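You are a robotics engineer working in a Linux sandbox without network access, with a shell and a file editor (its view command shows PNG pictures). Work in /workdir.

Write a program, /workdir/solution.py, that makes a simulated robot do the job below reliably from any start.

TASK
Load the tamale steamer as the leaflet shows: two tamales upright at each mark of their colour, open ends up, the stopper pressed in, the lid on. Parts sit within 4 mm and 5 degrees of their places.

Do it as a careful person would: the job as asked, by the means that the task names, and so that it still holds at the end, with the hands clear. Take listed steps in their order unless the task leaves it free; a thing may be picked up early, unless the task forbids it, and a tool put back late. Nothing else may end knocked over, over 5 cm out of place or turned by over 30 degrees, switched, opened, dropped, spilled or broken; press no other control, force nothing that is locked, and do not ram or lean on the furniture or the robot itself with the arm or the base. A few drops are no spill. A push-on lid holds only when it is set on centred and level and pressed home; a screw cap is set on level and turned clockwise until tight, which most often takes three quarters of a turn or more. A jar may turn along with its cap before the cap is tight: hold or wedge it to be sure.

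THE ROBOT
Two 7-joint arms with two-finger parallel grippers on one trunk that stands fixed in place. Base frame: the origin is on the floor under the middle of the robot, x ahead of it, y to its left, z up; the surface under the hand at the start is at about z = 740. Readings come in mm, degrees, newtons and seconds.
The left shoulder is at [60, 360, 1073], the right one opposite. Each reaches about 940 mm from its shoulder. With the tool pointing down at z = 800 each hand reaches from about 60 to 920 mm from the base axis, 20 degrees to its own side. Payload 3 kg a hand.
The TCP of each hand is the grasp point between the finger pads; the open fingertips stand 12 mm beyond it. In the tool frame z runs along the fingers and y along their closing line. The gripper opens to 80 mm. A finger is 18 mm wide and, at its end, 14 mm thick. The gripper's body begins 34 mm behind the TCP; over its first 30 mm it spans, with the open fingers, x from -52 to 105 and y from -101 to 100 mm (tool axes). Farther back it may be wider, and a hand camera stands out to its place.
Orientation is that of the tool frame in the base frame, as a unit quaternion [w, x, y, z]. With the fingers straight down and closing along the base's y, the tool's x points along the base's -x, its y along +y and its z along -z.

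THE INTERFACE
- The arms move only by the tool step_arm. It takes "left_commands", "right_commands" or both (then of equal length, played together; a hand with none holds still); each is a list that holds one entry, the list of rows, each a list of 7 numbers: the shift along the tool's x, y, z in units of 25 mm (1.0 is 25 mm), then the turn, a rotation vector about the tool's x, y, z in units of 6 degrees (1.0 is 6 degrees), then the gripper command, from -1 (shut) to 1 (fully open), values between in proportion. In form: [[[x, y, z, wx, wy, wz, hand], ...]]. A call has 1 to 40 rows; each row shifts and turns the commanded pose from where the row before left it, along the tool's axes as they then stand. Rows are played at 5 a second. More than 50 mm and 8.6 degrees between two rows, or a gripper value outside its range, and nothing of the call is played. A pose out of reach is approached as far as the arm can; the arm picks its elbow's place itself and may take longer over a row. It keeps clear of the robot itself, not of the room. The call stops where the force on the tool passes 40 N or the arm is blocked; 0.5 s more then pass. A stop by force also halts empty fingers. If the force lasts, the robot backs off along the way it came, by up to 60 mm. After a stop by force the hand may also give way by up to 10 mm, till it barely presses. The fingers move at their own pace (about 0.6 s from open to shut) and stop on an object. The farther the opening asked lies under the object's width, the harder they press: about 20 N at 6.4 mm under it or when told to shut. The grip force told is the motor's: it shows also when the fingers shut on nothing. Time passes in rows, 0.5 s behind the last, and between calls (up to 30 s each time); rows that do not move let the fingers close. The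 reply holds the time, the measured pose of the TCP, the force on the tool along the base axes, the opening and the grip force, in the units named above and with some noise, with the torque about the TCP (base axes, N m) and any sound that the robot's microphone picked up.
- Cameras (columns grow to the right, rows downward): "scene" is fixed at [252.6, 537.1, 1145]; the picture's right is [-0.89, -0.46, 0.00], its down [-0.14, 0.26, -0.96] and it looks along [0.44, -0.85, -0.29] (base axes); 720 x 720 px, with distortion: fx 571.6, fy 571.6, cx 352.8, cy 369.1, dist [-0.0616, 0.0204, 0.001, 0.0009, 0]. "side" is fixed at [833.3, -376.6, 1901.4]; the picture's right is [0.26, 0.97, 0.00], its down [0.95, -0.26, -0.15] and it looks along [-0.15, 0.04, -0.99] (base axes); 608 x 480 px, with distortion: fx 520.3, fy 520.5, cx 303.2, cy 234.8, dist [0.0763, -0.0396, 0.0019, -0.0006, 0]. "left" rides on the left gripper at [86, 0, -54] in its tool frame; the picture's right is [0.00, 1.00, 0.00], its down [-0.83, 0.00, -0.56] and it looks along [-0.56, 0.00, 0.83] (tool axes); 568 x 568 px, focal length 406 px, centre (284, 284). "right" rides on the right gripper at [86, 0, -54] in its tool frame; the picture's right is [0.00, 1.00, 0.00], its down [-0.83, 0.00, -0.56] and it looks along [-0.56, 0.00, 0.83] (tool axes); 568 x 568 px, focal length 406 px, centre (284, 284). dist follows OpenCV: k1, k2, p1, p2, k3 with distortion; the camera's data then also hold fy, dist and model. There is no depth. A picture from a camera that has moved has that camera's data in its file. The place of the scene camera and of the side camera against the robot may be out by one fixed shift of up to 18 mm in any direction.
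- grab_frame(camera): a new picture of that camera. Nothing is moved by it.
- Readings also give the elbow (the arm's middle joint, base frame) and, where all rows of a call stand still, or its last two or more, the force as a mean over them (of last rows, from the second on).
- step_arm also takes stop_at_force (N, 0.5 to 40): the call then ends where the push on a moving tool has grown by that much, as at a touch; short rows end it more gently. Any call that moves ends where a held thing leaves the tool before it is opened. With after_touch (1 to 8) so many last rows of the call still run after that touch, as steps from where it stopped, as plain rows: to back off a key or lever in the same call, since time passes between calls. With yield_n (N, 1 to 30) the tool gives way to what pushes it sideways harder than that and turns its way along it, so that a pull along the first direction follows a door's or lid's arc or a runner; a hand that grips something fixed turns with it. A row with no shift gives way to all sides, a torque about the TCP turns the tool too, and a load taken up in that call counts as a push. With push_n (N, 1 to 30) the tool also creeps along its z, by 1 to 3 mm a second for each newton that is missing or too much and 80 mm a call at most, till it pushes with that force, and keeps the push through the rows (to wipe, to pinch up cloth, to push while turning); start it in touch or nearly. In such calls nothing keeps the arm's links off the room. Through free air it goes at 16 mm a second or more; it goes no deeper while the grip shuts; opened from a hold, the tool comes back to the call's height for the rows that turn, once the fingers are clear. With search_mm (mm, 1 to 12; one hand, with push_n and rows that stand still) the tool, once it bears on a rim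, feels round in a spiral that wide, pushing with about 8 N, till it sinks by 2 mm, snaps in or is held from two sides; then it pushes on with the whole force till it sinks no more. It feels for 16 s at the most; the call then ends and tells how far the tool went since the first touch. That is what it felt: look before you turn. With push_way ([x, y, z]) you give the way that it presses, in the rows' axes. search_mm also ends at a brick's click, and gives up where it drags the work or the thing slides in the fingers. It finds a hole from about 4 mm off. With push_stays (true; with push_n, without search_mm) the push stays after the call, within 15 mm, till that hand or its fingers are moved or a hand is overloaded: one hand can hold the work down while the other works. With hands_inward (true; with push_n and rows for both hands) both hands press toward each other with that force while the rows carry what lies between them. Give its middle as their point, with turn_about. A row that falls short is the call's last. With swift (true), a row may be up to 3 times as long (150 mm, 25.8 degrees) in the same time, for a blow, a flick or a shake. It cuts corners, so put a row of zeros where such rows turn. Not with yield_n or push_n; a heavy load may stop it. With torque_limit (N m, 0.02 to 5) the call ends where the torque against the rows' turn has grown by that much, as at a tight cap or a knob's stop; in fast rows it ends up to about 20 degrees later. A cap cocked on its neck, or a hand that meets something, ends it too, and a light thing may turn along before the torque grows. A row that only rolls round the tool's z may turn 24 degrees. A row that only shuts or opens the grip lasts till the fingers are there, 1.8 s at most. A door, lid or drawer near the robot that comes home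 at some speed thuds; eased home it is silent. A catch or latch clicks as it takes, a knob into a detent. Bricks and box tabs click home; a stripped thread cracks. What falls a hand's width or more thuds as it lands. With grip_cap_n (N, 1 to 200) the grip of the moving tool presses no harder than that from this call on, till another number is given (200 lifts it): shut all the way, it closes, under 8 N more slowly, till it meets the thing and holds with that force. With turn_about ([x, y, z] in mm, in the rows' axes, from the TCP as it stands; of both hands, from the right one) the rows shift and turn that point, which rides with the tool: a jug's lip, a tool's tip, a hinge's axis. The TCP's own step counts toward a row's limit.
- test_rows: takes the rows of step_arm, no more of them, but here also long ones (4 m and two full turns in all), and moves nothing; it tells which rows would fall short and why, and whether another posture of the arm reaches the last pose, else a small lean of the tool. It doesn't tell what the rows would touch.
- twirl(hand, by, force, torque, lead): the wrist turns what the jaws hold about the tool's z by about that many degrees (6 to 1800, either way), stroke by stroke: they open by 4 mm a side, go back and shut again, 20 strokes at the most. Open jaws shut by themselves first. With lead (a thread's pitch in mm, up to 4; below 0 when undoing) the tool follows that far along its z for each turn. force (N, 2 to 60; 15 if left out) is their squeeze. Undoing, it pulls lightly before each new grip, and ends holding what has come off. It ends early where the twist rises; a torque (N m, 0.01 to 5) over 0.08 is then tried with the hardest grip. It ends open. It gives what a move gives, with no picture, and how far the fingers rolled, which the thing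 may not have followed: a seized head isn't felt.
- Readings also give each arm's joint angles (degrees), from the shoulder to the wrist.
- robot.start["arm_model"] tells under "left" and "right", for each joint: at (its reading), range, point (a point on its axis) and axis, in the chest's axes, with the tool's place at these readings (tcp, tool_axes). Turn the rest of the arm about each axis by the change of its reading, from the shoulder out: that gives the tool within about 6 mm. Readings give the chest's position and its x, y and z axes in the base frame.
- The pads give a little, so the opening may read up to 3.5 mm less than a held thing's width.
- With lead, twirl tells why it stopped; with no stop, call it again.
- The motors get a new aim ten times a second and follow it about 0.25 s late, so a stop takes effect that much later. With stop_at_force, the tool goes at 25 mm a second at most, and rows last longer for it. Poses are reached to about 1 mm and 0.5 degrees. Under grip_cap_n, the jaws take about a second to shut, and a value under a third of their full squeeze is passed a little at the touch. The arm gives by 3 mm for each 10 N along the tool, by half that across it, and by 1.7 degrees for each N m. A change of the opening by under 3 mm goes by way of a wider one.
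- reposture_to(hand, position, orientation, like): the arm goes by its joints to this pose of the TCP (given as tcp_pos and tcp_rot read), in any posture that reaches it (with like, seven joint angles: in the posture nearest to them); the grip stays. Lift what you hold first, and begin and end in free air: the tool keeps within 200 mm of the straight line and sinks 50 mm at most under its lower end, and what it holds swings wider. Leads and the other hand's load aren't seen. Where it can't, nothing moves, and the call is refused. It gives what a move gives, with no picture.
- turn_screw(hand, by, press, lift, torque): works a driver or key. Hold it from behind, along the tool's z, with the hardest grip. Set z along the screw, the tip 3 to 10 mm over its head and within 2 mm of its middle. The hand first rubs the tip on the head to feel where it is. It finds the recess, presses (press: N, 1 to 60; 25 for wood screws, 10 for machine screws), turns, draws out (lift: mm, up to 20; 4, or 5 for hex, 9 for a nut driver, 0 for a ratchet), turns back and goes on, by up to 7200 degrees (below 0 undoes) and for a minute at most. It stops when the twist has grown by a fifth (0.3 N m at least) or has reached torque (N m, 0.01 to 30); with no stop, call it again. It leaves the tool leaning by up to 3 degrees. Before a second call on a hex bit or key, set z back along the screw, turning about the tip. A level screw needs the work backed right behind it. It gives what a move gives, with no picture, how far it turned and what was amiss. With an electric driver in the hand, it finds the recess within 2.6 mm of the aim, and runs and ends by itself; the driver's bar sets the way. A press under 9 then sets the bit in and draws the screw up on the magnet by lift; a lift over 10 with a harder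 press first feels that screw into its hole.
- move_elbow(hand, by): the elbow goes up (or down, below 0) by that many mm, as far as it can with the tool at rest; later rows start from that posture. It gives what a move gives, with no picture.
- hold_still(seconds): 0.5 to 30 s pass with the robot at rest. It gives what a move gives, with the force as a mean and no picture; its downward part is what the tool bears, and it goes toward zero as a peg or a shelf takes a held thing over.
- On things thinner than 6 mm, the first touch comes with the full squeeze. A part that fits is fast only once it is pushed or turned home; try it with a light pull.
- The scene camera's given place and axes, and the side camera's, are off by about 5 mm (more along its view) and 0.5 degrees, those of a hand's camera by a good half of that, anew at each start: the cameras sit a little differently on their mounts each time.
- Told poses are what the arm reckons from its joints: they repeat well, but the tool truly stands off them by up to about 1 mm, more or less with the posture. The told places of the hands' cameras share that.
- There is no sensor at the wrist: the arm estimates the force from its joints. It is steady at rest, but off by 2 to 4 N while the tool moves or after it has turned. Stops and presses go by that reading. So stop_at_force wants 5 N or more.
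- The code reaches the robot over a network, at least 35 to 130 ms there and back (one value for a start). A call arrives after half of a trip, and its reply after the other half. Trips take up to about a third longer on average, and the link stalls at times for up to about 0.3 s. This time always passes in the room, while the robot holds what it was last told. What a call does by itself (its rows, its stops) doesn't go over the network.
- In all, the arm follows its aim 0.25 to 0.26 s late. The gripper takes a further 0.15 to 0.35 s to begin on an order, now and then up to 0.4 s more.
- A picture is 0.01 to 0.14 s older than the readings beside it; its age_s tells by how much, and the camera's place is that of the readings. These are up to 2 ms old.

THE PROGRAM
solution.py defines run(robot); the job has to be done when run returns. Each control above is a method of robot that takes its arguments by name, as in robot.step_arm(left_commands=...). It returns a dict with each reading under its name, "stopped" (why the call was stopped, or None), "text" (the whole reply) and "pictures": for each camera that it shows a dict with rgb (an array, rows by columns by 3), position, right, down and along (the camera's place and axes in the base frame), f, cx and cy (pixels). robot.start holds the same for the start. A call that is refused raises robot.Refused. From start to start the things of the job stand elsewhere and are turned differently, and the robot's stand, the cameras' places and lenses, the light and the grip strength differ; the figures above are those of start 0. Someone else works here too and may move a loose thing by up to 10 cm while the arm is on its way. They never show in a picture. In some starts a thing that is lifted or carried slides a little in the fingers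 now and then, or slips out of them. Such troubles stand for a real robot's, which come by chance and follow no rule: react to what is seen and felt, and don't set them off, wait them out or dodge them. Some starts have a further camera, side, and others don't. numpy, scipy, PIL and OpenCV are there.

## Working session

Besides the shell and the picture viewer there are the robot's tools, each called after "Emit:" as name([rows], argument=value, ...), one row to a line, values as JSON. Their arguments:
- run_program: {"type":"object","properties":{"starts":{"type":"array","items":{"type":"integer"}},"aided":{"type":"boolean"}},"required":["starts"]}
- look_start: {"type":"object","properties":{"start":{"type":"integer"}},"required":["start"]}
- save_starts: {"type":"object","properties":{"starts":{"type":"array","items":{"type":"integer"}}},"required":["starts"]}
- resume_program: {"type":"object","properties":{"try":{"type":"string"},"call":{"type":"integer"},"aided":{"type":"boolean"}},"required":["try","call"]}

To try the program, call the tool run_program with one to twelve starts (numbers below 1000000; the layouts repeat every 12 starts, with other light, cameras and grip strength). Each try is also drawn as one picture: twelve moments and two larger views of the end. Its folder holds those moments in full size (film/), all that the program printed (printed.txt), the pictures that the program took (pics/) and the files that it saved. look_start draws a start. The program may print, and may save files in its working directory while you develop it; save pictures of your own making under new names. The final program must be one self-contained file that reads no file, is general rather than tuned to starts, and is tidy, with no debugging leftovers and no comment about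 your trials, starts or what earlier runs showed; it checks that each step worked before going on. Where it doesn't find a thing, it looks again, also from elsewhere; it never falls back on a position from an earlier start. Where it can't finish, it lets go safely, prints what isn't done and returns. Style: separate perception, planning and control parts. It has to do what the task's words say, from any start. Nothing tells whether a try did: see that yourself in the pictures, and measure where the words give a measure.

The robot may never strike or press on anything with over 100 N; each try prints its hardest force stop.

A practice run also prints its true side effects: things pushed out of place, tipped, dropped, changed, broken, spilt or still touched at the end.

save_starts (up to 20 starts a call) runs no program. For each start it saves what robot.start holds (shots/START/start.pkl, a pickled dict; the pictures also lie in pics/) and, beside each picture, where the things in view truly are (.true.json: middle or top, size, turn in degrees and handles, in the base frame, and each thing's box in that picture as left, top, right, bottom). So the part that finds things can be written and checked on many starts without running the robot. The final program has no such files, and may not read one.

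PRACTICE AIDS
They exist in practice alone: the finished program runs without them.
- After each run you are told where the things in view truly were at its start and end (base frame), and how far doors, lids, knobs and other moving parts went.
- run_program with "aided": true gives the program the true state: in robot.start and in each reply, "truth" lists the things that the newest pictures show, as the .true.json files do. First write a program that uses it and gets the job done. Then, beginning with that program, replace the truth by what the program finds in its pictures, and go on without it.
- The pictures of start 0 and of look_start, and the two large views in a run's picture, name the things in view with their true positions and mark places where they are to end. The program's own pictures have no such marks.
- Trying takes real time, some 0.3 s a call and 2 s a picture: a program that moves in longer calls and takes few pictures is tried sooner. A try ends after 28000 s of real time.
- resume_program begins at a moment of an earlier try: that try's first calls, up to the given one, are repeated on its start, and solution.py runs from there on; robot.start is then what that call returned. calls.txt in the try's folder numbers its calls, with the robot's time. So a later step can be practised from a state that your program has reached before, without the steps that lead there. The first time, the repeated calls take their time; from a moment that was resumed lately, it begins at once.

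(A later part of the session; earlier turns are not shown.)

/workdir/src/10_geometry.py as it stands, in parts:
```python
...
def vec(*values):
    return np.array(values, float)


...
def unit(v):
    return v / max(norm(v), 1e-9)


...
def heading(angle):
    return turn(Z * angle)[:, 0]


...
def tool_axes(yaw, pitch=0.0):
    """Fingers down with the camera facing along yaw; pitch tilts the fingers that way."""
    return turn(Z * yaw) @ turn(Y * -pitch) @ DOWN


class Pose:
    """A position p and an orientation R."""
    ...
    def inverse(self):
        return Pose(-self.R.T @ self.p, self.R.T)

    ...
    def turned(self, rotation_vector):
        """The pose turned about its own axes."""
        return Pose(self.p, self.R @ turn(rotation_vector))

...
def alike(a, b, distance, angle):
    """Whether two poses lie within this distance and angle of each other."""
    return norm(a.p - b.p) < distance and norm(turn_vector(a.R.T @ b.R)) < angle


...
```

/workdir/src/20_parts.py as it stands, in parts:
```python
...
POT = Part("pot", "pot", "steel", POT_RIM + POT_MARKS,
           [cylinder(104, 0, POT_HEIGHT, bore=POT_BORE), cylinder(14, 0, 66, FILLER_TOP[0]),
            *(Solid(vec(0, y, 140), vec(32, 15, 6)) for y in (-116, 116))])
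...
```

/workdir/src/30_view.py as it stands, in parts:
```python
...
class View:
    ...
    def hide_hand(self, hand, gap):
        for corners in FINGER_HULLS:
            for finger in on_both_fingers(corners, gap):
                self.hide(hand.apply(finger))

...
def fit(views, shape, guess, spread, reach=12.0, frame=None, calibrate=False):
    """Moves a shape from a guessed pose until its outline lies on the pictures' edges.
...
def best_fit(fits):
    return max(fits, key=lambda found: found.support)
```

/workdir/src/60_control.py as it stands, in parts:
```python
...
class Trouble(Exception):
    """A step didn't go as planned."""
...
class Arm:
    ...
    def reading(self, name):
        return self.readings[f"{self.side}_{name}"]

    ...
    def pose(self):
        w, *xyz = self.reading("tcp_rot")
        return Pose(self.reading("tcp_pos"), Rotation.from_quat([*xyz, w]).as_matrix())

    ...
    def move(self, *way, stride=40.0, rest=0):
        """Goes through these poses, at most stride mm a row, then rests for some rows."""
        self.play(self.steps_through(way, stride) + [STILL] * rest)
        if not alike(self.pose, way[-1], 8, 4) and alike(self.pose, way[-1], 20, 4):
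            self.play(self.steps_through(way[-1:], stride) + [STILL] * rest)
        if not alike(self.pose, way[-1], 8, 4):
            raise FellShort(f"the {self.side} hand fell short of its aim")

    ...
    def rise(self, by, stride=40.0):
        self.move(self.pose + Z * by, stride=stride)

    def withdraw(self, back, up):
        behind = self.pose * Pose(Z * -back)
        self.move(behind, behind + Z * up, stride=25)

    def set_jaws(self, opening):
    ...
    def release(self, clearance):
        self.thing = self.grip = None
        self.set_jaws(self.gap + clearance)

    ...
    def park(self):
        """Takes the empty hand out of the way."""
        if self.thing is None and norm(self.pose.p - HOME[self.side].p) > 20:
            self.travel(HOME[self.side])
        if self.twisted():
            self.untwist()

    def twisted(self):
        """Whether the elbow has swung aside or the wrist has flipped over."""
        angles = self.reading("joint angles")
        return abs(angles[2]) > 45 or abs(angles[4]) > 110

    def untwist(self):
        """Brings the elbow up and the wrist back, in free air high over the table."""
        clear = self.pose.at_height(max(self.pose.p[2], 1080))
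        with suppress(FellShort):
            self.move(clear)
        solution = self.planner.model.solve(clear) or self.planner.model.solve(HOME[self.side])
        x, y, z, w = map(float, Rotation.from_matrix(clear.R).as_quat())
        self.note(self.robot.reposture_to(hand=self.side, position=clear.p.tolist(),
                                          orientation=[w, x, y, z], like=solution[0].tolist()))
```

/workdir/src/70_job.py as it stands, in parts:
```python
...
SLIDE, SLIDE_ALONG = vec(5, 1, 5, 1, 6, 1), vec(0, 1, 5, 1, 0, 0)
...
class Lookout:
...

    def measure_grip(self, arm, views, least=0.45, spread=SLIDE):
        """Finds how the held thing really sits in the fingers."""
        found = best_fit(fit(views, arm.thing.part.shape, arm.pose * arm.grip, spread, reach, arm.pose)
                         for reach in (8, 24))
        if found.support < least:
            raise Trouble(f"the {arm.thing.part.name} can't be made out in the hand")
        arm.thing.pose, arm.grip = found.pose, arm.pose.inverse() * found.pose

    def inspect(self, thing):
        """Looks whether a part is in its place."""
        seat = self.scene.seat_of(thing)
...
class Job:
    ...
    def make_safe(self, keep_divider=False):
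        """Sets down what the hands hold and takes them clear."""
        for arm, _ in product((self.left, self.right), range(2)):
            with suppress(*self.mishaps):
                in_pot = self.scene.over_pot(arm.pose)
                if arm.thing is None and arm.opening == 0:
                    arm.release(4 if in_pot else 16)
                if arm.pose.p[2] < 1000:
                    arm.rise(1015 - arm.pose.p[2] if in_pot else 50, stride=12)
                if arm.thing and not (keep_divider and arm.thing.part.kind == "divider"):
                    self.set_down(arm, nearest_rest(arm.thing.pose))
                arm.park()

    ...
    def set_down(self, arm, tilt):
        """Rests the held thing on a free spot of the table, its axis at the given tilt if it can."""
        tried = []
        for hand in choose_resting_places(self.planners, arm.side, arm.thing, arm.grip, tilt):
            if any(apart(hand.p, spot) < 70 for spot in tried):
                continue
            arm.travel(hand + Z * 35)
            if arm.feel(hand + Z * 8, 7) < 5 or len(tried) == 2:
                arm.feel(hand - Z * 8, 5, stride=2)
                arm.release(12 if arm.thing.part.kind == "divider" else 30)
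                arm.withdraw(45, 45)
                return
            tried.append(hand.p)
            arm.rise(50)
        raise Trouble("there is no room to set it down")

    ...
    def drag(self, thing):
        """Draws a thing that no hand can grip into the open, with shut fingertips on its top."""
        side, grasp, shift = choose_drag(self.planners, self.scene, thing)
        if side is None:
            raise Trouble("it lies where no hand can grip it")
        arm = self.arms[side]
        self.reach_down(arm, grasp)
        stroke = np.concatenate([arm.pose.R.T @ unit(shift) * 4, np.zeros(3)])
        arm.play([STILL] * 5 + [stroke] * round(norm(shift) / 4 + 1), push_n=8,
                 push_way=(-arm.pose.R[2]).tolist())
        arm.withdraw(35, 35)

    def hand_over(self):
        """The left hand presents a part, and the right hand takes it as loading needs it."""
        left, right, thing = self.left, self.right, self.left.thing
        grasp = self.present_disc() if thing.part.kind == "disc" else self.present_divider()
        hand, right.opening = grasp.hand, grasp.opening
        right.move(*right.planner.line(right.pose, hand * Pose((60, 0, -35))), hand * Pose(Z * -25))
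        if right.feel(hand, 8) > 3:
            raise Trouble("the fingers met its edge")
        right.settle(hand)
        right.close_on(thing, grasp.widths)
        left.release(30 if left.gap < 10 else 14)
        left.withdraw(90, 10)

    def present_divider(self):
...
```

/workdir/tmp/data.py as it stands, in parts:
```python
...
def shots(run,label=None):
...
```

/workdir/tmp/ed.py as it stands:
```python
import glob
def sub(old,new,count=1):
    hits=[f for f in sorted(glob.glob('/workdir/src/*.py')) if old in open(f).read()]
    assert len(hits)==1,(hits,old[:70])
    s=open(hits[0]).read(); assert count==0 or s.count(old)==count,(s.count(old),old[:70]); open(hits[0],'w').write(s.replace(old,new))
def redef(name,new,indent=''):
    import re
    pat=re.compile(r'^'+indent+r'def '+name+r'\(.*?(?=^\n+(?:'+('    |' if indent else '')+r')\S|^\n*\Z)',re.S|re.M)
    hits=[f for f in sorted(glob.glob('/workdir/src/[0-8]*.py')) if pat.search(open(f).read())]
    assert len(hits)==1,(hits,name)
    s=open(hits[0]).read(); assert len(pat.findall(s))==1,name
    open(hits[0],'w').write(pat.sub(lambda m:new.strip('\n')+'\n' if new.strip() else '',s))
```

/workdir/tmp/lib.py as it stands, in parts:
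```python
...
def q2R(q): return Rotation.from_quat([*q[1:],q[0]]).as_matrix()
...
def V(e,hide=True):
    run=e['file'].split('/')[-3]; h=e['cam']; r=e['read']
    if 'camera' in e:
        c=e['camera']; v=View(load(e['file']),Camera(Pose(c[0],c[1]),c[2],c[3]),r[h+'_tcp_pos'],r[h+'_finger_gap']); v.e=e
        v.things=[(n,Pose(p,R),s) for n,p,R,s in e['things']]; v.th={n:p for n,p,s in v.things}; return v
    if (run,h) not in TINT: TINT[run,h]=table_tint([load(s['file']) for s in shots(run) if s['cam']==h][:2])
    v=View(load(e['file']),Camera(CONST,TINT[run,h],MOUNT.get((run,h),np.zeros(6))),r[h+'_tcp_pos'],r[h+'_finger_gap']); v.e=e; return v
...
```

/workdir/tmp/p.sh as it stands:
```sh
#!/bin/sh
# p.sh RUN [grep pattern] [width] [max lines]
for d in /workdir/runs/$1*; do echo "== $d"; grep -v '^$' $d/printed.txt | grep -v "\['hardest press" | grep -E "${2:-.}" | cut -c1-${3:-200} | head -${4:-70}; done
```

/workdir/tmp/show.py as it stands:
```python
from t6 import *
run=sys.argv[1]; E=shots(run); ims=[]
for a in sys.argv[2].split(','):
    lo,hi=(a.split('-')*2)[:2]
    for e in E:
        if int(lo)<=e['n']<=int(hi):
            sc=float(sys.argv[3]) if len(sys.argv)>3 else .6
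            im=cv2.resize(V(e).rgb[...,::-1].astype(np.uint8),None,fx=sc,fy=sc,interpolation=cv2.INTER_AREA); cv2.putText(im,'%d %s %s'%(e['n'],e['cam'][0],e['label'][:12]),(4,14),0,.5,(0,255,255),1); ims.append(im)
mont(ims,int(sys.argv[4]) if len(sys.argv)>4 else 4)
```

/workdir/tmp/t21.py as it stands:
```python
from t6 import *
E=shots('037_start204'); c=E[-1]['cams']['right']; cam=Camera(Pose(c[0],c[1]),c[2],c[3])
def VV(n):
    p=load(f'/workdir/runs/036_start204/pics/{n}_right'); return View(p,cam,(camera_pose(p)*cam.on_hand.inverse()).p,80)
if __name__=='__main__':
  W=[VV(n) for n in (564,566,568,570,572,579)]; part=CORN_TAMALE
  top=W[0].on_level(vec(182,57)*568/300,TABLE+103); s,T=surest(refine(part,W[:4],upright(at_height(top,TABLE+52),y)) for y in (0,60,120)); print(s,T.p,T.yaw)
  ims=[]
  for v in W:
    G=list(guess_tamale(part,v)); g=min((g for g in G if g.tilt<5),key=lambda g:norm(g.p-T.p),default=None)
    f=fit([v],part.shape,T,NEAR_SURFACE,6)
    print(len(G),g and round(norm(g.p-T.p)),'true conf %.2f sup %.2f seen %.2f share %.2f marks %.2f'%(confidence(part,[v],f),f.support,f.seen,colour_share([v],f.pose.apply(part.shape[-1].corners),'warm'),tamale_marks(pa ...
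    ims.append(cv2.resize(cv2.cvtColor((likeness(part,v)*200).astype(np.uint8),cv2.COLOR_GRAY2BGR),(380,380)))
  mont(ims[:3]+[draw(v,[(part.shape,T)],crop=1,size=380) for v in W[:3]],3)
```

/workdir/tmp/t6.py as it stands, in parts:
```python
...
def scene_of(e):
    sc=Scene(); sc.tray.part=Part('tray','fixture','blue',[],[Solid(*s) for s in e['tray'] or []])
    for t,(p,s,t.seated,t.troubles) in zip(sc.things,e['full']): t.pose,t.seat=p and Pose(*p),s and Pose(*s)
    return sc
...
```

```bash
cd /workdir; tmp/p.sh 040 "^Load|^The|^Not|leant|drag|search|felt|False|Error|askew|neighb" 170 30
```

```text
== /workdir/runs/040_start212
  [570 1070] drag lid [869.6 -16.5 765.3] yaw 0 tilt 0.0 err [-0.4 -0.5 -0.7] (-89.0 0)
The steamer is loaded.
== /workdir/runs/040_start213
Loading the banana leaf tamale: it slipped out of the right hand.
Loading the banana leaf tamale: it slipped out of the right hand.
Loading the banana leaf tamale: it slipped out of the right hand.
  [314 623] felt [462.  -13.7 783.6] left 24.4 yaw 132 pitch 40 open 60
Loading the banana leaf tamale: the fingers met something on their way down.
Loading the banana leaf tamale: it slipped out of the right hand.
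Loading the corn husk tamale: it slipped out of the right hand.
Loading the corn husk tamale: it slipped out of the right hand.
  [624 1228] judge corn h False [-5.9  0.2  0. ] [ 0.   0.  -2.1] sup 0.35 pot [ 765.3 -239.6  741. ] -0.0  0.2 ERR [ 69.  -68.7 162.9] (60.0 0)
  [714 1408] drag lid [874.8 -20.  766.1] yaw 5 tilt 0.0 err [-0.2 -0.   0.1] (-90.0 0)
The steamer is loaded.
== /workdir/runs/040_start214
  [568 1063] drag lid [861.  -10.9 764.6] yaw -2 tilt 0.0 err [-0.   0.1 -1.4] (-86.0 0)
The steamer is loaded.
== /workdir/runs/040_start215
Loading the stopper: the fingers closed to 0 mm, not on the stopper.
  [602 1106] drag lid [874.2 -19.2 766.8] yaw 5 tilt 0.0 err [-0.8  0.8  0.8] (-90.0 0)
The steamer is loaded.
== /workdir/runs/040_start216
Loading the wide divider: the left hand fell short of its aim.
  [92 162] felt [ 764.1 -294.4  957.2] left 87.1 yaw 90 pitch 3 open 1
  [103 174] felt [ 763.4 -293.3  955.8] left 85.4 yaw 90 pitch 3 open 1
  [110 181] felt [ 763.2 -286.8  964. ] left 90.1 yaw 90 pitch 11 open 1
Loading the wide divider: it catches on the pot.
  [121 198] felt [ 763.1 -288.8  942.8] left 68.3 yaw 90 pitch 12 open 1
  [129 206] felt [ 763.9 -288.9  942.2] left 67.4 yaw 90 pitch 13 open 1
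  [137 216] felt [ 763.1 -289.7  941.2] left 67.0 yaw 90 pitch 12 open 1
Loading the wide divider: it catches on the pot.
Loading the wide divider: the pot isn't where it was.
  [158 257] felt [ 676.9 -267.7  908.9] left 30.6 yaw 81 pitch 15 open 2
  [166 267] felt [ 677.6 -268.3  908.9] left 28.5 yaw 81 pitch 17 open 2
  [175 279] felt [ 678.4 -271.1  909.3] left 23.0 yaw 81 pitch 22 open 2
Loading the wide divider: it catches on the pot.
  [188 299] felt [ 679.9 -279.3  908.4] left 15.4 yaw 81 pitch 28 open 2
  [196 310] felt [ 681.4 -279.1  907.3] left 9.9 yaw 81 pitch 32 open 2
  [204 321] felt [ 682.2 -277.6  906. ] left 4.3 yaw 81 pitch 36 open 2
Loading the wide divider: it catches on the pot.
Loading the wide divider: the pot isn't where it was.
  [228 364] felt [ 683.3 -239.8  912.6] left 25.8 yaw 111 pitch 22 open 2
  [235 374] felt [ 684.7 -239.7  916. ] left 31.6 yaw 111 pitch 18 open 2
  [243 386] felt [ 684.2 -239.8  915.8] left 31.9 yaw 111 pitch 17 open 2
Loading the wide divider: it catches on the pot.
  [253 404] felt [ 685.7 -240.9  916.5] left 32.9 yaw 111 pitch 16 open 2
  [261 416] felt [ 684.9 -240.4  911.4] left 27.4 yaw 111 pitch 18 open 2
  [270 429] felt [ 686.4 -243.8  913.9] left 30.4 yaw 111 pitch 17 open 2
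Loading the wide divider: it catches on the pot.
Not in place: wide divider, narrow divider, banana leaf tamale, banana leaf tamale, banana leaf tamale, banana leaf tamale, corn husk tamale, corn husk tamale, corn husk 
== /workdir/runs/040_start217
Loading the banana leaf tamale: it slipped out of the right hand.
Loading the banana leaf tamale: it slipped out of the right hand.
Loading the banana leaf tamale: it slipped out of the right hand.
Loading the corn husk tamale: it slipped out of the right hand.
Loading the corn husk tamale: it slipped out of the right hand.
  [650 1258] drag lid [871.3  -7.1 765. ] yaw -3 tilt 0.0 err [-0.7 -0.1 -1. ] (-93.0 0)
Loading the lid: it slipped out of the left hand.
The steamer is loaded.
== /workdir/runs/040_start218
Loading the banana leaf tamale: it slipped out of the right hand.
Loading the banana leaf tamale: it slipped out of the right hand.
  [307 574] judge banana False [-1.9  8.7  0. ] [ 0.   0.  -1.7] sup 0.26 pot [ 765.  -238.4  740.7] 0.0  0.5 ERR [-29.1  42.7 125.4] (136.0 0)
  [315 593] askew 200 0.51 (array([ 606.7, -128. ,  793.5]), 1)
  [315 593] search banana leaf tamale
Loading the corn husk tamale: it slipped out of the right hand.
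Loading the corn husk tamale: it slipped out of the right hand.
The steamer is loaded.
== /workdir/runs/040_start219
  [608 1180] drag lid [870.3  -5.  765.2] yaw -2 tilt 0.0 err [-1.7 -0.  -0.8] (-95.0 0)
The steamer is loaded.
```

```bash
cd /workdir; tmp/p.sh 040_start216 . 330 70 | sed -n 7,32p; cd tmp; python3 show.py 040_start216 74-146 0.5 5
```

```text
  [60 110] judge rack True [ 0.2 -0.   6.6] [-0.4 -1.2 -0. ] sup 0.90 pot [ 764.5 -287.6  740.4] 0.0  1.3 ERR [-0.9  1.6  7. ] (-76.0 0)
  [60 110] STEP wide divider 2 
  [80 146] !! step_arm left [534.9, 55.3, 980.0] [-1.8, -1.5, 0.0] [ -0.   4.  35. 140.  28.  11. -42.] ['left hand out of reach, approached as far as the arm can: row 1 (row 1: the arm would meet the other arm; shor']
Loading the wide divider: the left hand fell short of its aim.
  [81 147] !! step_arm left [535.0, 55.1, 980.7] [-1.6, -0.6, -0.4] [ -0.   3.  35. 140.  28.  12. -42.] ['left hand out of reach, approached as far as the arm can: row 1 (row 1: the arm would meet the other arm; shor']
  [82 148] !! step_arm left [535.0, 55.1, 980.6] [-1.9, -0.6, -0.2] [ -0.   3.  35. 140.  28.  12. -42.] ['left hand out of reach, approached as far as the arm can: row 1 (row 1: the arm would meet the other arm; shor']
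  [89 157] grip wide d [ 767.1 -295.2  970.1] yaw -90 tilt 2.9 ERR [ 1.1  1.8 18.1] (-90.0 14) [-8.3 -1.4 29.9] sup 0.65
  [92 162] felt [ 764.1 -294.4  957.2] left 87.1 yaw 90 pitch 3 open 1
  [97 166] grip wide d [ 765.1 -289.1  965.2] yaw -91 tilt 0.6 ERR [ 2.1  2.9 21.2] (-90.0 19) [-6.  -1.6 27. ] sup 0.64
  [103 174] felt [ 763.4 -293.3  955.8] left 85.4 yaw 90 pitch 3 open 1
  [108 178] grip wide d [ 764.7 -290.2  965.6] yaw -91 tilt 7.9 ERR [ 1.7 -0.2 23.6] (-89.0 20) [-3.1 -1.5 24.8] sup 0.67
  [110 181] felt [ 763.2 -286.8  964. ] left 90.1 yaw 90 pitch 11 open 1
Loading the wide divider: it catches on the pot.
  [117 192] grip wide d [ 764.1 -284.7  965.4] yaw -91 tilt 1.6 ERR [ 2.1  6.3 26.4] (-89.0 28) [-5.6 -1.6 21.4] sup 0.64
  [121 198] felt [ 763.1 -288.8  942.8] left 68.3 yaw 90 pitch 12 open 1
  [126 202] grip wide d [ 764.9 -286.7  963.4] yaw -91 tilt 0.1 ERR [ 1.9  8.3 27.4] (-89.0 29) [-6.3 -1.7 20.2] sup 0.63
  [129 206] felt [ 763.9 -288.9  942.2] left 67.4 yaw 90 pitch 13 open 1
  [134 210] grip wide d [ 764.9 -287.5  962.6] yaw -91 tilt 0.6 ERR [ 1.9  8.5 27.6] (-89.0 30) [-6.7 -1.7 20. ] sup 0.67
  [137 216] felt [ 763.1 -289.7  941.2] left 67.0 yaw 90 pitch 12 open 1
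Loading the wide divider: it catches on the pot.
  [141 225] !! step_arm right [501.7, -58.9, 916.5] [-0.7, 0.9, -1.4] [  33.    9.    3.  134.  -21.   33. -102.] ['stopped in row 15 (right hand): the force on the tool passed its limit at 40 N (the readings are from after th']
  [143 228] !! step_arm right [502.7, -57.6, 907.4] [-2.0, 1.7, 2.4] [  32.   11.    3.  134.  -24.   32. -100.] ['stopped in row 4 (right hand): the force on the tool passed its limit at 43 N (the readings are from after the']
Loading the wide divider: the pot isn't where it was.
  [156 251] grip wide d [ 678.8 -265.3  974.1] yaw -99 tilt 3.2 ERR [ 2.8 18.7 28.1] (-98.0 43) [-5.5 -1.1  9. ] sup 0.53
  [158 257] felt [ 676.9 -267.7  908.9] left 30.6 yaw 81 pitch 15 open 2
  [163 261] grip wide d [ 679.1 -266.2  962.5] yaw -99 tilt 2.0 ERR [ 4.1 20.8 25.5] (-97.0 48) [-5.8 -1.2  9.9] sup 0.50
```

View /workdir/tmp/m.png

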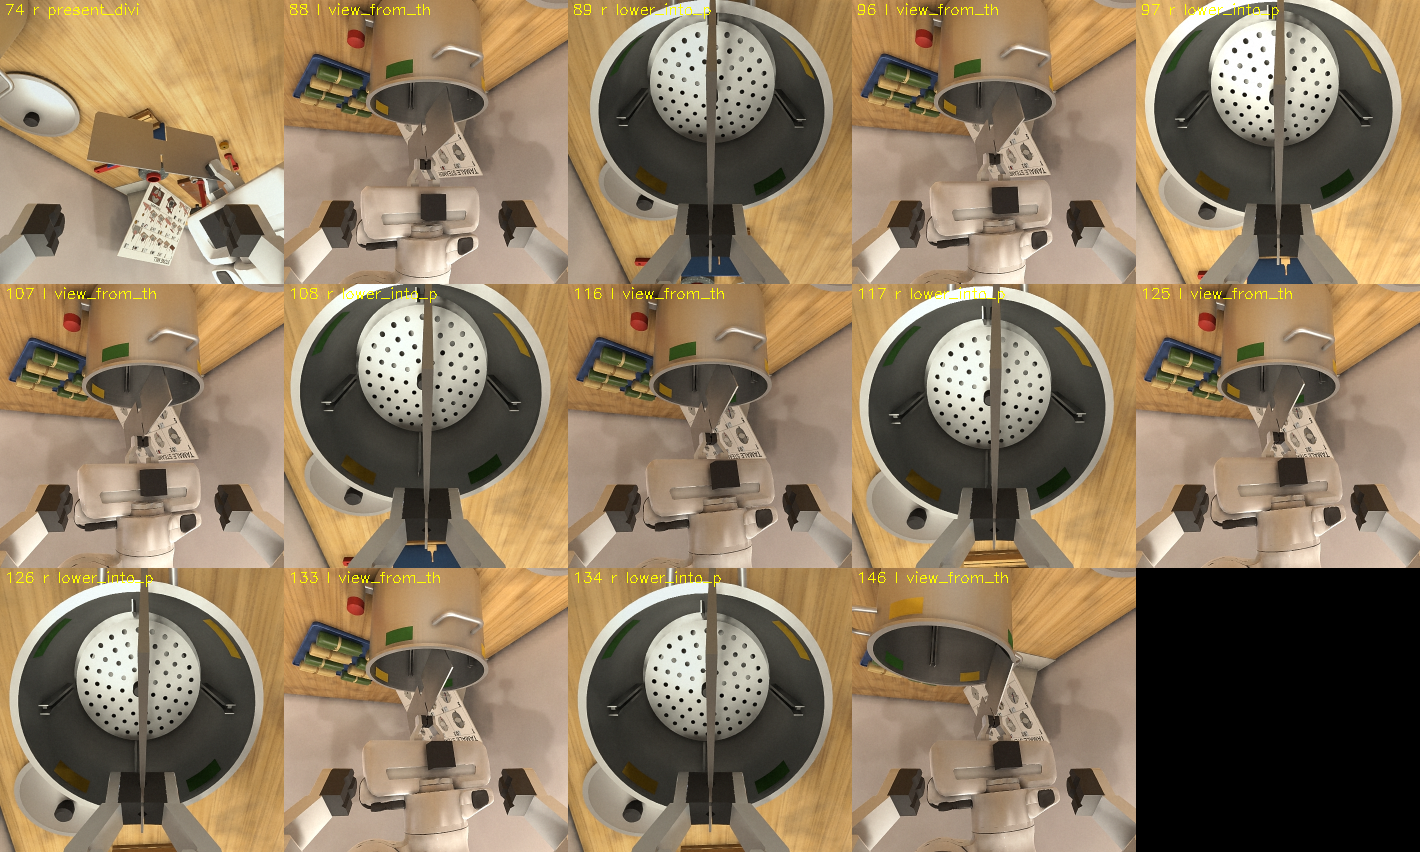

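```bash
cd /workdir; cat src/10_geometry.py > solution.py; cat >> solution.py <<'EOF'
def run(robot):
    r=robot.start
    def P(s):
        w,*xyz=r[s+'_tcp_rot']; return Pose(r[s+'_tcp_pos'],Rotation.from_quat([*xyz,w]).as_matrix())
    def show():
        for s in ('left','right'): print(s,r[s+'_tcp_pos'],np.round(r[s+'_joint angles']),r[s+'_elbow'],r[s+'_finger_gap'],round(P(s).tilt))
    def rows(s,d,n): return {s+'_commands':[[[*map(float,P(s).R.T@d/25),0,0,0,-1 if s=='right' else -.2]]*n]}
    def test():
        for s,name,d in (('left','back',-P('left').R[:,2]),('left','away',-heading(-50)),('left','to',heading(-50)),('left','up',Z),('right','away',heading(-50)),('right','up',Z),('right','to',-heading(-50))):
            t=robot.test_rows(**rows(s,d*10,9))['text']; print('  ',s,name,t[:110].replace('\n',' '))
    show(); test()
    r=robot.move_elbow(hand='right',by=100); show(); test()
EOF
```

```text
(no output)
```

Emit:
resume_program(try="040_start216", call=79)

```text
start 216: the program ran to its end; ended at 148 s after 15 calls; force stops 0; side effects: ts wide is still touched; picture: runs/041_start216/film.png
truly, at the start (base frame, mm): steaming rack middle [652.0, -23.0, 769.0], turned -86.0 degrees; wide divider middle [744.0, 98.0, 788.0], turned 2.0 degrees; narrow divider middle [742.0, 146.0, 788.0], turned 2.0 degrees; banana leaf tamale middle [611.0, -501.0, 760.0], turned -107.0 degrees; banana leaf tamale middle [711.0, -613.0, 760.0], turned -111.0 degrees; corn husk tamale middle [589.0, -568.0, 760.0], turned -108.0 degrees; corn husk tamale middle [543.0, -700.0, 760.0], turned -110.0 degrees; banana leaf tamale middle [566.0, -632.0, 760.0], turned -107.0 degrees; banana leaf tamale middle [666.0, -743.0, 760.0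], turned -111.0 degrees; corn husk tamale middle [734.0, -545.0, 760.0], turned -108.0 degrees; corn husk tamale middle [688.0, -677.0, 760.0], turned -110.0 degrees; steamer lid middle [897.0, -59.0, 766.0], turned -92.0 degrees; filler stopper middle [481.0, -144.0, 754.0], turned 4.0 degrees; divider holder middle [743.0, 122.0, 751.0], turned 2.0 degrees; steamer pot middle [747.0, -290.0, 820.0], turned -90.0 degrees; cone strainer middle [160.0, -695.0, 765.0], turned -180.0 degrees
truly, at the end (base frame, mm): steaming rack middle [765.0, -289.0, 773.0], turned -76.0 degrees; wide divider middle [590.0, -10.0, 937.0], turned -50.0 degrees; narrow divider middle [742.0, 146.0, 788.0], turned 2.0 degrees; banana leaf tamale middle [611.0, -501.0, 760.0], turned -107.0 degrees; banana leaf tamale middle [711.0, -613.0, 760.0], turned -111.0 degrees; corn husk tamale middle [589.0, -568.0, 760.0], turned -108.0 degrees; corn husk tamale middle [543.0, -700.0, 760.0], turned -110.0 degrees; banana leaf tamale middle [566.0, -632.0, 760.0], turned -107.0 degrees; banana leaf tamale middle [666.0, -743.0, 760.0], turned -111.0 degrees; corn husk tamale middle [734.0, -545.0, 760.0], turned -108.0 degrees; corn husk tamale middle [688.0, -677.0, 760.0], turned -110.0 degrees; steamer lid middle [897.0, -59.0, 766.0], turned -92.0 degrees; filler stopper middle [640.0, -289.0, 792.0], turned -76.0 degrees; divider holder middle [743.0, 122.0, 751.0], turned 2.0 degrees; corn hopper middle [650.0, 320.0, 767.0], turned -90.0 degrees; crank nut middle [545.0, 330.0, 748.0], turned -90.0 degrees
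left [539.8, 49.6, 965.6] [  1.   7.  34. 139.  24.   9. -39.] [163.9, 311.9, 1379.0] 31.9 152
right [598.9, -20.9, 976.0] [  74.   29.  -47.  104.   24.   58. -113.] [174.1, -184.1, 1322.9] 1.6 179
   left back left hand would fall short: row 3, 4, 5, 6, 7, 8, 9 (row 3: the arm would meet the other arm; short by 10.0 mm
   left away every row is in reach
   left to left hand would fall short: row 1, 2, 3, 4, 5, 6, 7, 8, 9 (row 1: the arm would meet the other arm; short by 1
   left up left hand would fall short: row 1, 2, 3, 4, 5, 6, 7, 8, 9 (row 1: the arm would meet the other arm; short by 1
   right away every row is in reach
   right up every row is in reach
   right to right hand would fall short: row 7, 8, 9 (row 7: the arm would meet the other arm; short by 6.0 mm and 0.0 deg
left [540.0, 49.2, 965.5] [  1.   7.  34. 139.  24.   9. -39.] [165.0, 311.9, 1379.1] 31.9 152
right [599.1, -21.0, 976.3] [  48.   22.  -18.  105.    7.   54. -103.] [203.9, -235.1, 1337.8] 1.6 179
   left back every row is in reach
   left away every row is in reach
   left to left hand would fall short: row 4, 5, 6, 7, 8, 9 (row 4: the arm would meet the other arm; short by 10.0 mm an
   left up left hand would fall short: row 6, 7, 8, 9 (row 6: the arm would meet the other arm; short by 10.0 mm and 0.0 
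   right away every row is in reach
   right up every row is in reach
   right to right hand would fall short: row 8, 9 (row 8: the arm would meet the other arm; short by 9.0 mm and 0.0 degree
```

```bash
cd /workdir/tmp; cat > t20.py <<'EOF'
from t6 import *
for d in sorted(glob.glob('../runs/03[78]_*')+glob.glob('../runs/040_*')):
    run=d.split('/')[-1]; out=[]; last=None
    for e in shots(run):
        if e['label']=='present_divider': out.append('R %d>%d L %d>%d |'%(last['read']['right_joint angles'][2],e['read']['right_joint angles'][2],last['read']['left_joint angles'][2],e['read']['left_joint angles'][2]))
        last=e
    print(run,*out)
EOF
python3 t20.py; cat > t25.py <<'EOF'
from t6 import *
for run in ('040_start216','040_start212','040_start213'):
  E=shots(run)
  for a,b in list(zip(E,E[1:])):
    if a['label']=='view_from_the_side' and b['label']=='lower_into_pot' and 'divider' in a['step'] and a['n']<170:
        sc=scene_of(b); th=sc.wide if 'wide' in a['step'] else sc.narrow; s,v=V(a),V(b); r=b['read']; hand=Pose(r['right_tcp_pos'],q2R(r['right_tcp_rot']))
        s.eye+=sc.pot.pose.p-fit([s],POT.shape,sc.pot.pose,vec(5,5,5,0,0,0),10).pose.p; s.hide_hand(hand,1.6)
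        T=[t for t in a['truth']+b['truth'] if th.part.name in t['name']][0]; grip=(Pose((16,0,37),tool_axes(180))).inverse()
        F=[(k,fit([s,v],th.part.shape,hand.turned(Y*k)*grip,SLIDE,reach,hand)) for k,reach in [(0,8),(0,24)]+[(k,10) for k in range(-48,49,8) if k]]
        k,f=max(F,key=lambda x:x[1].support)
        print(run[-3:],b['n'],'true tilt',T['tilt'],'best',k,'%.2f'%f.support,f.pose.p-T['centre'],round(f.pose.tilt),'|',*['%d'%(100*f.support) for k,f in F])
EOF
python3 t25.py
```

```text
037_start204 R -35>-54 L 5>32 | R -20>-26 L 0>3 |
038_start206 R 0>2 L -4>55 | R -17>-19 L 45>61 |
038_start207 R 18>25 L 26>43 | R 1>4 L 29>19 |
038_start208 R -37>-58 L -10>2 | R -42>-67 L -12>-20 |
038_start209 R -41>-65 L -14>14 | R -43>-67 L -3>5 |
038_start210 R 11>16 L -6>19 | R -5>-3 L 2>11 |
038_start211 R -37>-58 L 29>35 | R -42>-67 L 22>6 |
040_start212 R -37>-59 L 1>5 | R -42>-67 L -8>-26 |
040_start213 R 25>34 L -21>-1 | R 8>12 L -16>-7 |
040_start214 R 0>2 L -12>12 | R -17>-20 L -3>4 |
040_start215 R -37>-58 L 6>31 | R -42>-67 L 13>16 |
040_start216 R -35>-54 L 6>33 |
040_start217 R 8>13 L -20>7 | R -6>-5 L -8>0 |
040_start218 R -42>-67 L -3>58 | R -42>-66 L 46>61 |
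040_start219 R 18>24 L -5>5 | R 1>3 L -9>-31 |
216 89 true tilt 14 best 16 0.80 [-0.66  0.54  0.74] 16 | 54 66 42 47 47 52 60 64 57 80 62 50 49 43
216 97 true tilt 19 best 16 0.83 [-0.27  0.76  0.5 ] 21 | 58 54 46 42 44 56 62 64 74 83 58 52 48 44
216 108 true tilt 20 best 16 0.83 [-0.61  0.12  0.41] 22 | 59 58 50 45 45 56 58 62 71 82 58 54 53 49
216 117 true tilt 28 best 16 0.82 [-0.56  1.04  1.18] 28 | 56 61 48 46 48 54 61 63 71 81 67 54 52 49
216 126 true tilt 29 best 16 0.81 [-0.77  1.14  1.36] 30 | 56 55 50 49 54 52 59 65 69 81 63 54 54 51
216 134 true tilt 30 best 16 0.83 [-0.59  0.83  1.4 ] 31 | 61 59 50 45 51 58 59 58 73 82 54 57 51 49
216 156 true tilt 43 best 48 0.76 [ 0.05 -2.86 -0.9 ] 45 | 57 53 53 50 63 57 49 49 45 50 69 74 75 76
216 163 true tilt 48 best 48 0.76 [ 0.11 -6.87  2.32] 49 | 35 46 46 56 53 50 47 49 49 61 68 71 70 76
212 89 true tilt 0 best 0 0.78 [ 0.19 -1.78 -0.21] 1 | 78 77 39 38 44 58 63 65 77 65 53 40 45 46
212 122 true tilt 0 best 0 0.84 [ 0.1  -0.98  0.07] 1 | 83 84 49 53 57 59 62 84 83 51 49 44 47 48
213 105 true tilt 0 best 0 0.83 [-0.2  -0.57  0.83] 0 | 83 83 37 40 47 56 58 73 83 63 43 42 40 41
213 140 true tilt 0 best 8 0.91 [ 0.92 -0.78  0.48] 0 | 90 90 30 31 42 49 54 90 90 44 38 29 39 40
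```

```bash
cd /workdir/tmp; cat > e1.py <<'EOF'
from ed import *
redef('measure_grip','''
    def measure_grip(self, arm, views, least=0.45, spread=SLIDE):
        """Finds how the held thing really sits in the fingers, between which it may have swung."""
        swings = range(-48, 49, 8) if spread[4] else [0]
        found = best_fit(fit(views, arm.thing.part.shape, arm.pose.turned(Y * swing) * arm.grip,
                             spread, reach, arm.pose) for swing, reach in [*product(swings, [9]), (0, 24)])
        if found.support < least:
            raise Trouble(f"the {arm.thing.part.name} can't be made out in the hand")
        arm.thing.pose, arm.grip = found.pose, arm.pose.inverse() * found.pose
''','    ')
sub('''        left.release(30 if left.gap < 10 else 14)
        left.withdraw(90, 10)
''','''        by_its_edges = left.gap > 10
        left.release(14 if by_its_edges else 30)
        left.move(left.pose - unit(left.pose.R[:, 2] * vec(1, 1, by_its_edges)) * 90, stride=25)
''')
sub('''    def withdraw(self, back, up):
        behind = self.pose * Pose(Z * -back)
        self.move(behind, behind + Z * up, stride=25)
''','''    def withdraw(self, by):
        """Draws the fingers back along their length, then up."""
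        behind = self.pose * Pose(Z * -by)
        self.move(behind, behind + Z * by, stride=25)
''')
sub("arm.withdraw(45, 45)","arm.withdraw(45)"); sub("arm.withdraw(35, 35)","arm.withdraw(35)")
sub('''        if self.twisted():
            self.untwist()

    def twisted(self):
        """Whether the elbow has swung aside or the wrist has flipped over."""
        angles = self.reading("joint angles")
        return abs(angles[2]) > 45 or''','''        if self.twisted(45 if self.thing else 20):
            self.untwist()

    def twisted(self, swing=45):
        """Whether the elbow has swung aside by more than this or the wrist has flipped over."""
        angles = self.reading("joint angles")
        return abs(angles[2]) > swing or''')
sub('''                if arm.pose.p[2] < 1000:
                    arm.rise(1015 - arm.pose.p[2] if in_pot else 50, stride=12)
''','''                with suppress(FellShort):
                    arm.rise(np.clip(1050 - arm.pose.p[2], 0, None if in_pot else 50), stride=12)
''')
EOF
python3 e1.py; cat > t25.py <<'EOF'
from t6 import *
from multiprocessing import Pool
def one(run):
  E=shots(run); out=[]
  for a,b in list(zip(E,E[1:])):
    r=b['read']; sc=scene_of(b); th=next((t for t in sc.parts if t.part.name==b['step']),None)
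    if a['label']=='view_from_the_side' and b['label']=='lower_into_pot':
        s,v=V(a),V(b); hand=Pose(r['right_tcp_pos'],q2R(r['right_tcp_rot']))
        s.eye+=sc.pot.pose.p-fit([s],POT.shape,sc.pot.pose,vec(5,5,5,0,0,0),10).pose.p; s.hide_hand(hand,r['right_finger_gap']); W=[s,v]
    elif b['label']=='present_divider':
        hand=Pose(r['left_tcp_pos'],q2R(r['left_tcp_rot'])); W=[V(b)]; W[0].hide_hand(hand,1.6)
    else: continue
    grip=hand.inverse()*th.pose; t0=time.time()
    f0=best_fit(fit(W,th.part.shape,th.pose,SLIDE,k,hand) for k in (8,24)); F=[fit(W,th.part.shape,hand.turned(Y*k)*grip,SLIDE,9,hand) for k in range(-48,49,8)]
    out.append('%s %d/%d'%(th.part.name[:1],100*f0.support,100*max(f.support for f in F if not alike(f.pose,f0.pose,2,2))))
  print(run[-3:],*out,'%.1fs'%(time.time()-t0))
with Pool(2) as p: p.map(one,[d.split('/')[-1] for d in sorted(glob.glob('../runs/038_*')+glob.glob('../runs/040_*')) if '216' not in d],1)
EOF
python3 t25.py; python3 show.py 040_start218 307-319 0.5 4
```

```text
206 r 84/30 w 97/45 w 82/68 n 96/55 n 90/82 l 89/47 0.8s
208 r 91/37 w 88/47 w 84/78 n 99/41 n 89/66 l 84/47 1.0s
211 r 75/39 w 89/43 w 83/72 n 97/41 n 86/65 l 89/51 0.8s
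213 r 89/32 w 93/37 w 83/73 n 97/49 n 90/54 l 83/44 1.0s
215 r 84/37 w 92/45 w 91/71 n 98/54 n 91/61 l 87/60 0.9s
217 r 85/36 w 90/44 w 85/72 n 96/53 n 87/57 l 84/57 0.8s
219 r 84/36 w 88/64 w 82/71 n 96/39 n 86/61 l 84/47 0.8s
207 r 78/40 w 92/46 w 91/75 n 97/47 n 96/61 l 70/41 1.0s
209 r 82/39 w 91/40 w 83/74 n 97/43 n 87/63 l 69/43 0.7s
210 r 84/39 w 93/45 w 82/63 n 95/53 n 85/59 l 87/49 0.9s
212 r 80/40 w 92/50 w 77/85 n 99/60 n 84/61 l 83/47 1.0s
214 r 82/38 w 91/36 w 85/69 n 96/46 n 86/56 l 85/44 1.0s
218 r 80/34 w 91/40 w 82/73 n 97/47 n 86/54 l 91/47 1.0s
```

View /workdir/tmp/m.png

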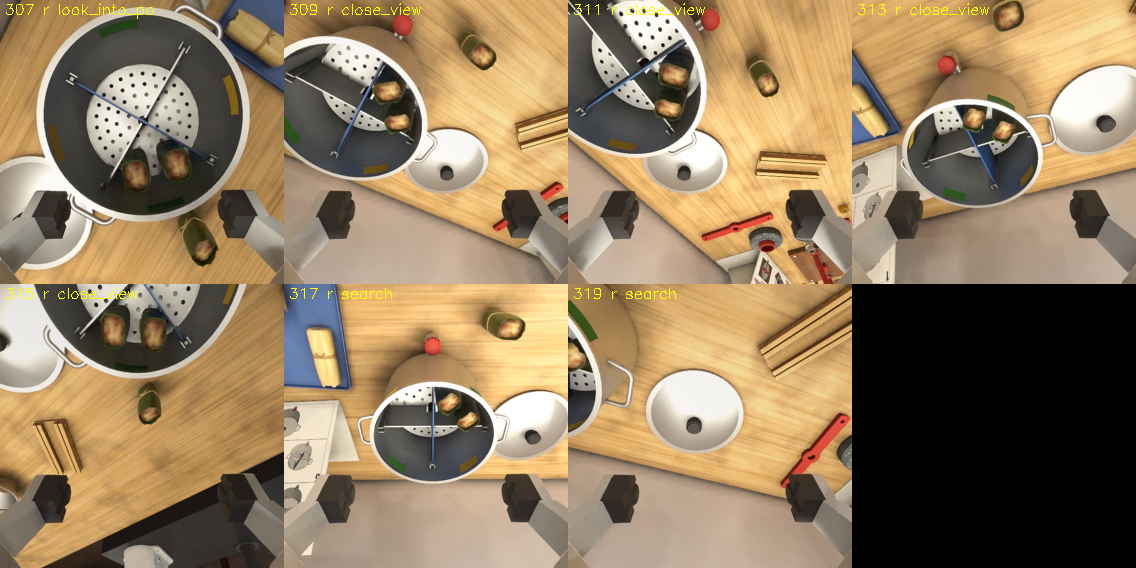

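```bash
cd /workdir; cat build.sh; wc -l src/*; cat tmp/t24.py; cat tmp/t6.py; ls
```

```text
#!/bin/sh
# build.sh [final] : concatenates src/ into solution.py
cd /workdir; if [ "$1" = final ]; then cat src/[0-8]*.py > solution.py; else cat src/[0-9]*.py $1 > solution.py; fi; python3 -m py_compile solution.py && wc -l solution.py
   130 src/10_geometry.py
   113 src/20_parts.py
   258 src/30_view.py
   390 src/40_find.py
   507 src/50_plan.py
   164 src/60_control.py
   517 src/70_job.py
    97 src/90_dev.py
  2176 total
from t21 import *
ims=[]
for r in pickle.load(open('miss.pkl','rb')):
    if isinstance(r[4],int): continue
    f,p=r[4]; run=f.split('/')[1]; e=next(e for e in shots(run) if e['file'].endswith(f)); v=V(e); t=min(e['truth'],key=lambda t:norm(t['centre']-p)); part=CORN_TAMALE if 'corn' in t['name'] else GREEN_TAMALE
    v.hide_behind(scene_of(e).distances_from_steamer); T=upright(p,t['yaw']); 
    g=min((g for g in guess_tamale(part,v) if g.tilt<5),key=lambda g:norm(g.p-T.p),default=None); F=fit([v],part.shape,T,NEAR_SURFACE,6)
    print(e['label'],round(v.depth(p)),g and round(norm(g.p-T.p)),'true conf %.2f sup %.2f seen %.2f share %.2f marks %.2f'%(confidence(part,[v],F),F.support,F.seen,colour_share([v],F.pose.apply(part.shape[-1].corners),part.colour),tamale_marks(part,[v],F.pose)),[(round(s,2),round(norm(p.p-T.p)),round(p.tilt)) for s,p in find_all(part,v,.4)])
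    ims.append(draw(v,[(part.shape,F.pose)],crop=1,size=240))
mont(ims,4)
from lib import *
import time
NM={'stopper':STOPPER,'rack':RACK,'lid':LID,'wide':WIDE_DIVIDER,'narrow':NARROW_DIVIDER,'banana':GREEN_TAMALE,'corn husk':CORN_TAMALE}
def scene_of(e):
    sc=Scene(); sc.tray.part=Part('tray','fixture','blue',[],[Solid(*s) for s in e['tray'] or []])
    for t,(p,s,t.seated,t.troubles) in zip(sc.things,e['full']): t.pose,t.seat=p and Pose(*p),s and Pose(*s)
    return sc
if __name__=='__main__':
  ims=[]
  for run in sys.argv[1].split(','):
    vs=views(run,'dataset')
    for i in range(0,len(vs),3):
        W=vs[i:i+3]; x=W[0].e['target']; part=next(p for k,p in NM.items() if k in x['name']); sc=scene_of(W[0].e)
        if part is STOPPER: continue
        t0=time.time(); me=min((t for t in sc.parts if t.pose and t.part is part),key=lambda t:norm(t.pose.p-x['centre']))
        for t in sc.tamales:
            if t.pose and t is not me and np.allclose(t.pose.R,np.eye(3)): y=min((y for v in W for y in v.e['truth']),key=lambda y:norm(y['centre']-t.pose.p)); t.pose=lying(y['centre'],y['yaw']+90) if y['tilt']>45 else upright(y['centre'],y['yaw'])
        for v in W: v.hide_behind(lambda P:np.min([t.distances(P,True) for t in sc.things if t is sc.pot or t.seated],0))
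        t1=time.time(); G=guess_any_pose(part,W,vec(*x['centre'])+vec(50,-40,0),170,lambda P:sc.distances(P,me,True)); t2=time.time()
        twins=[t for t in sc.parts if t.pose and norm(t.pose.p-x['centre'])>2]
        R=[refine(part,W,g,spread=ANY_POSE) for g in G]; s,p=surest(R)
        print(x['name'][:8],x['centre'],x['yaw'],x['tilt'],'-> %.2f'%s,(p.p-x['centre']).round(1),round(p.yaw),round(p.tilt),'| %.1f %.1f %.1f s'%(t1-t0,t2-t1,time.time()-t2),[round(s,2) for s,_ in R])
        ims.append(draw(W[1],[(part.shape,p)],sc=.55))
  mont(ims,4)
__pycache__
build.sh
pics
runs
shots
solution.py
src
start0
tmp
```

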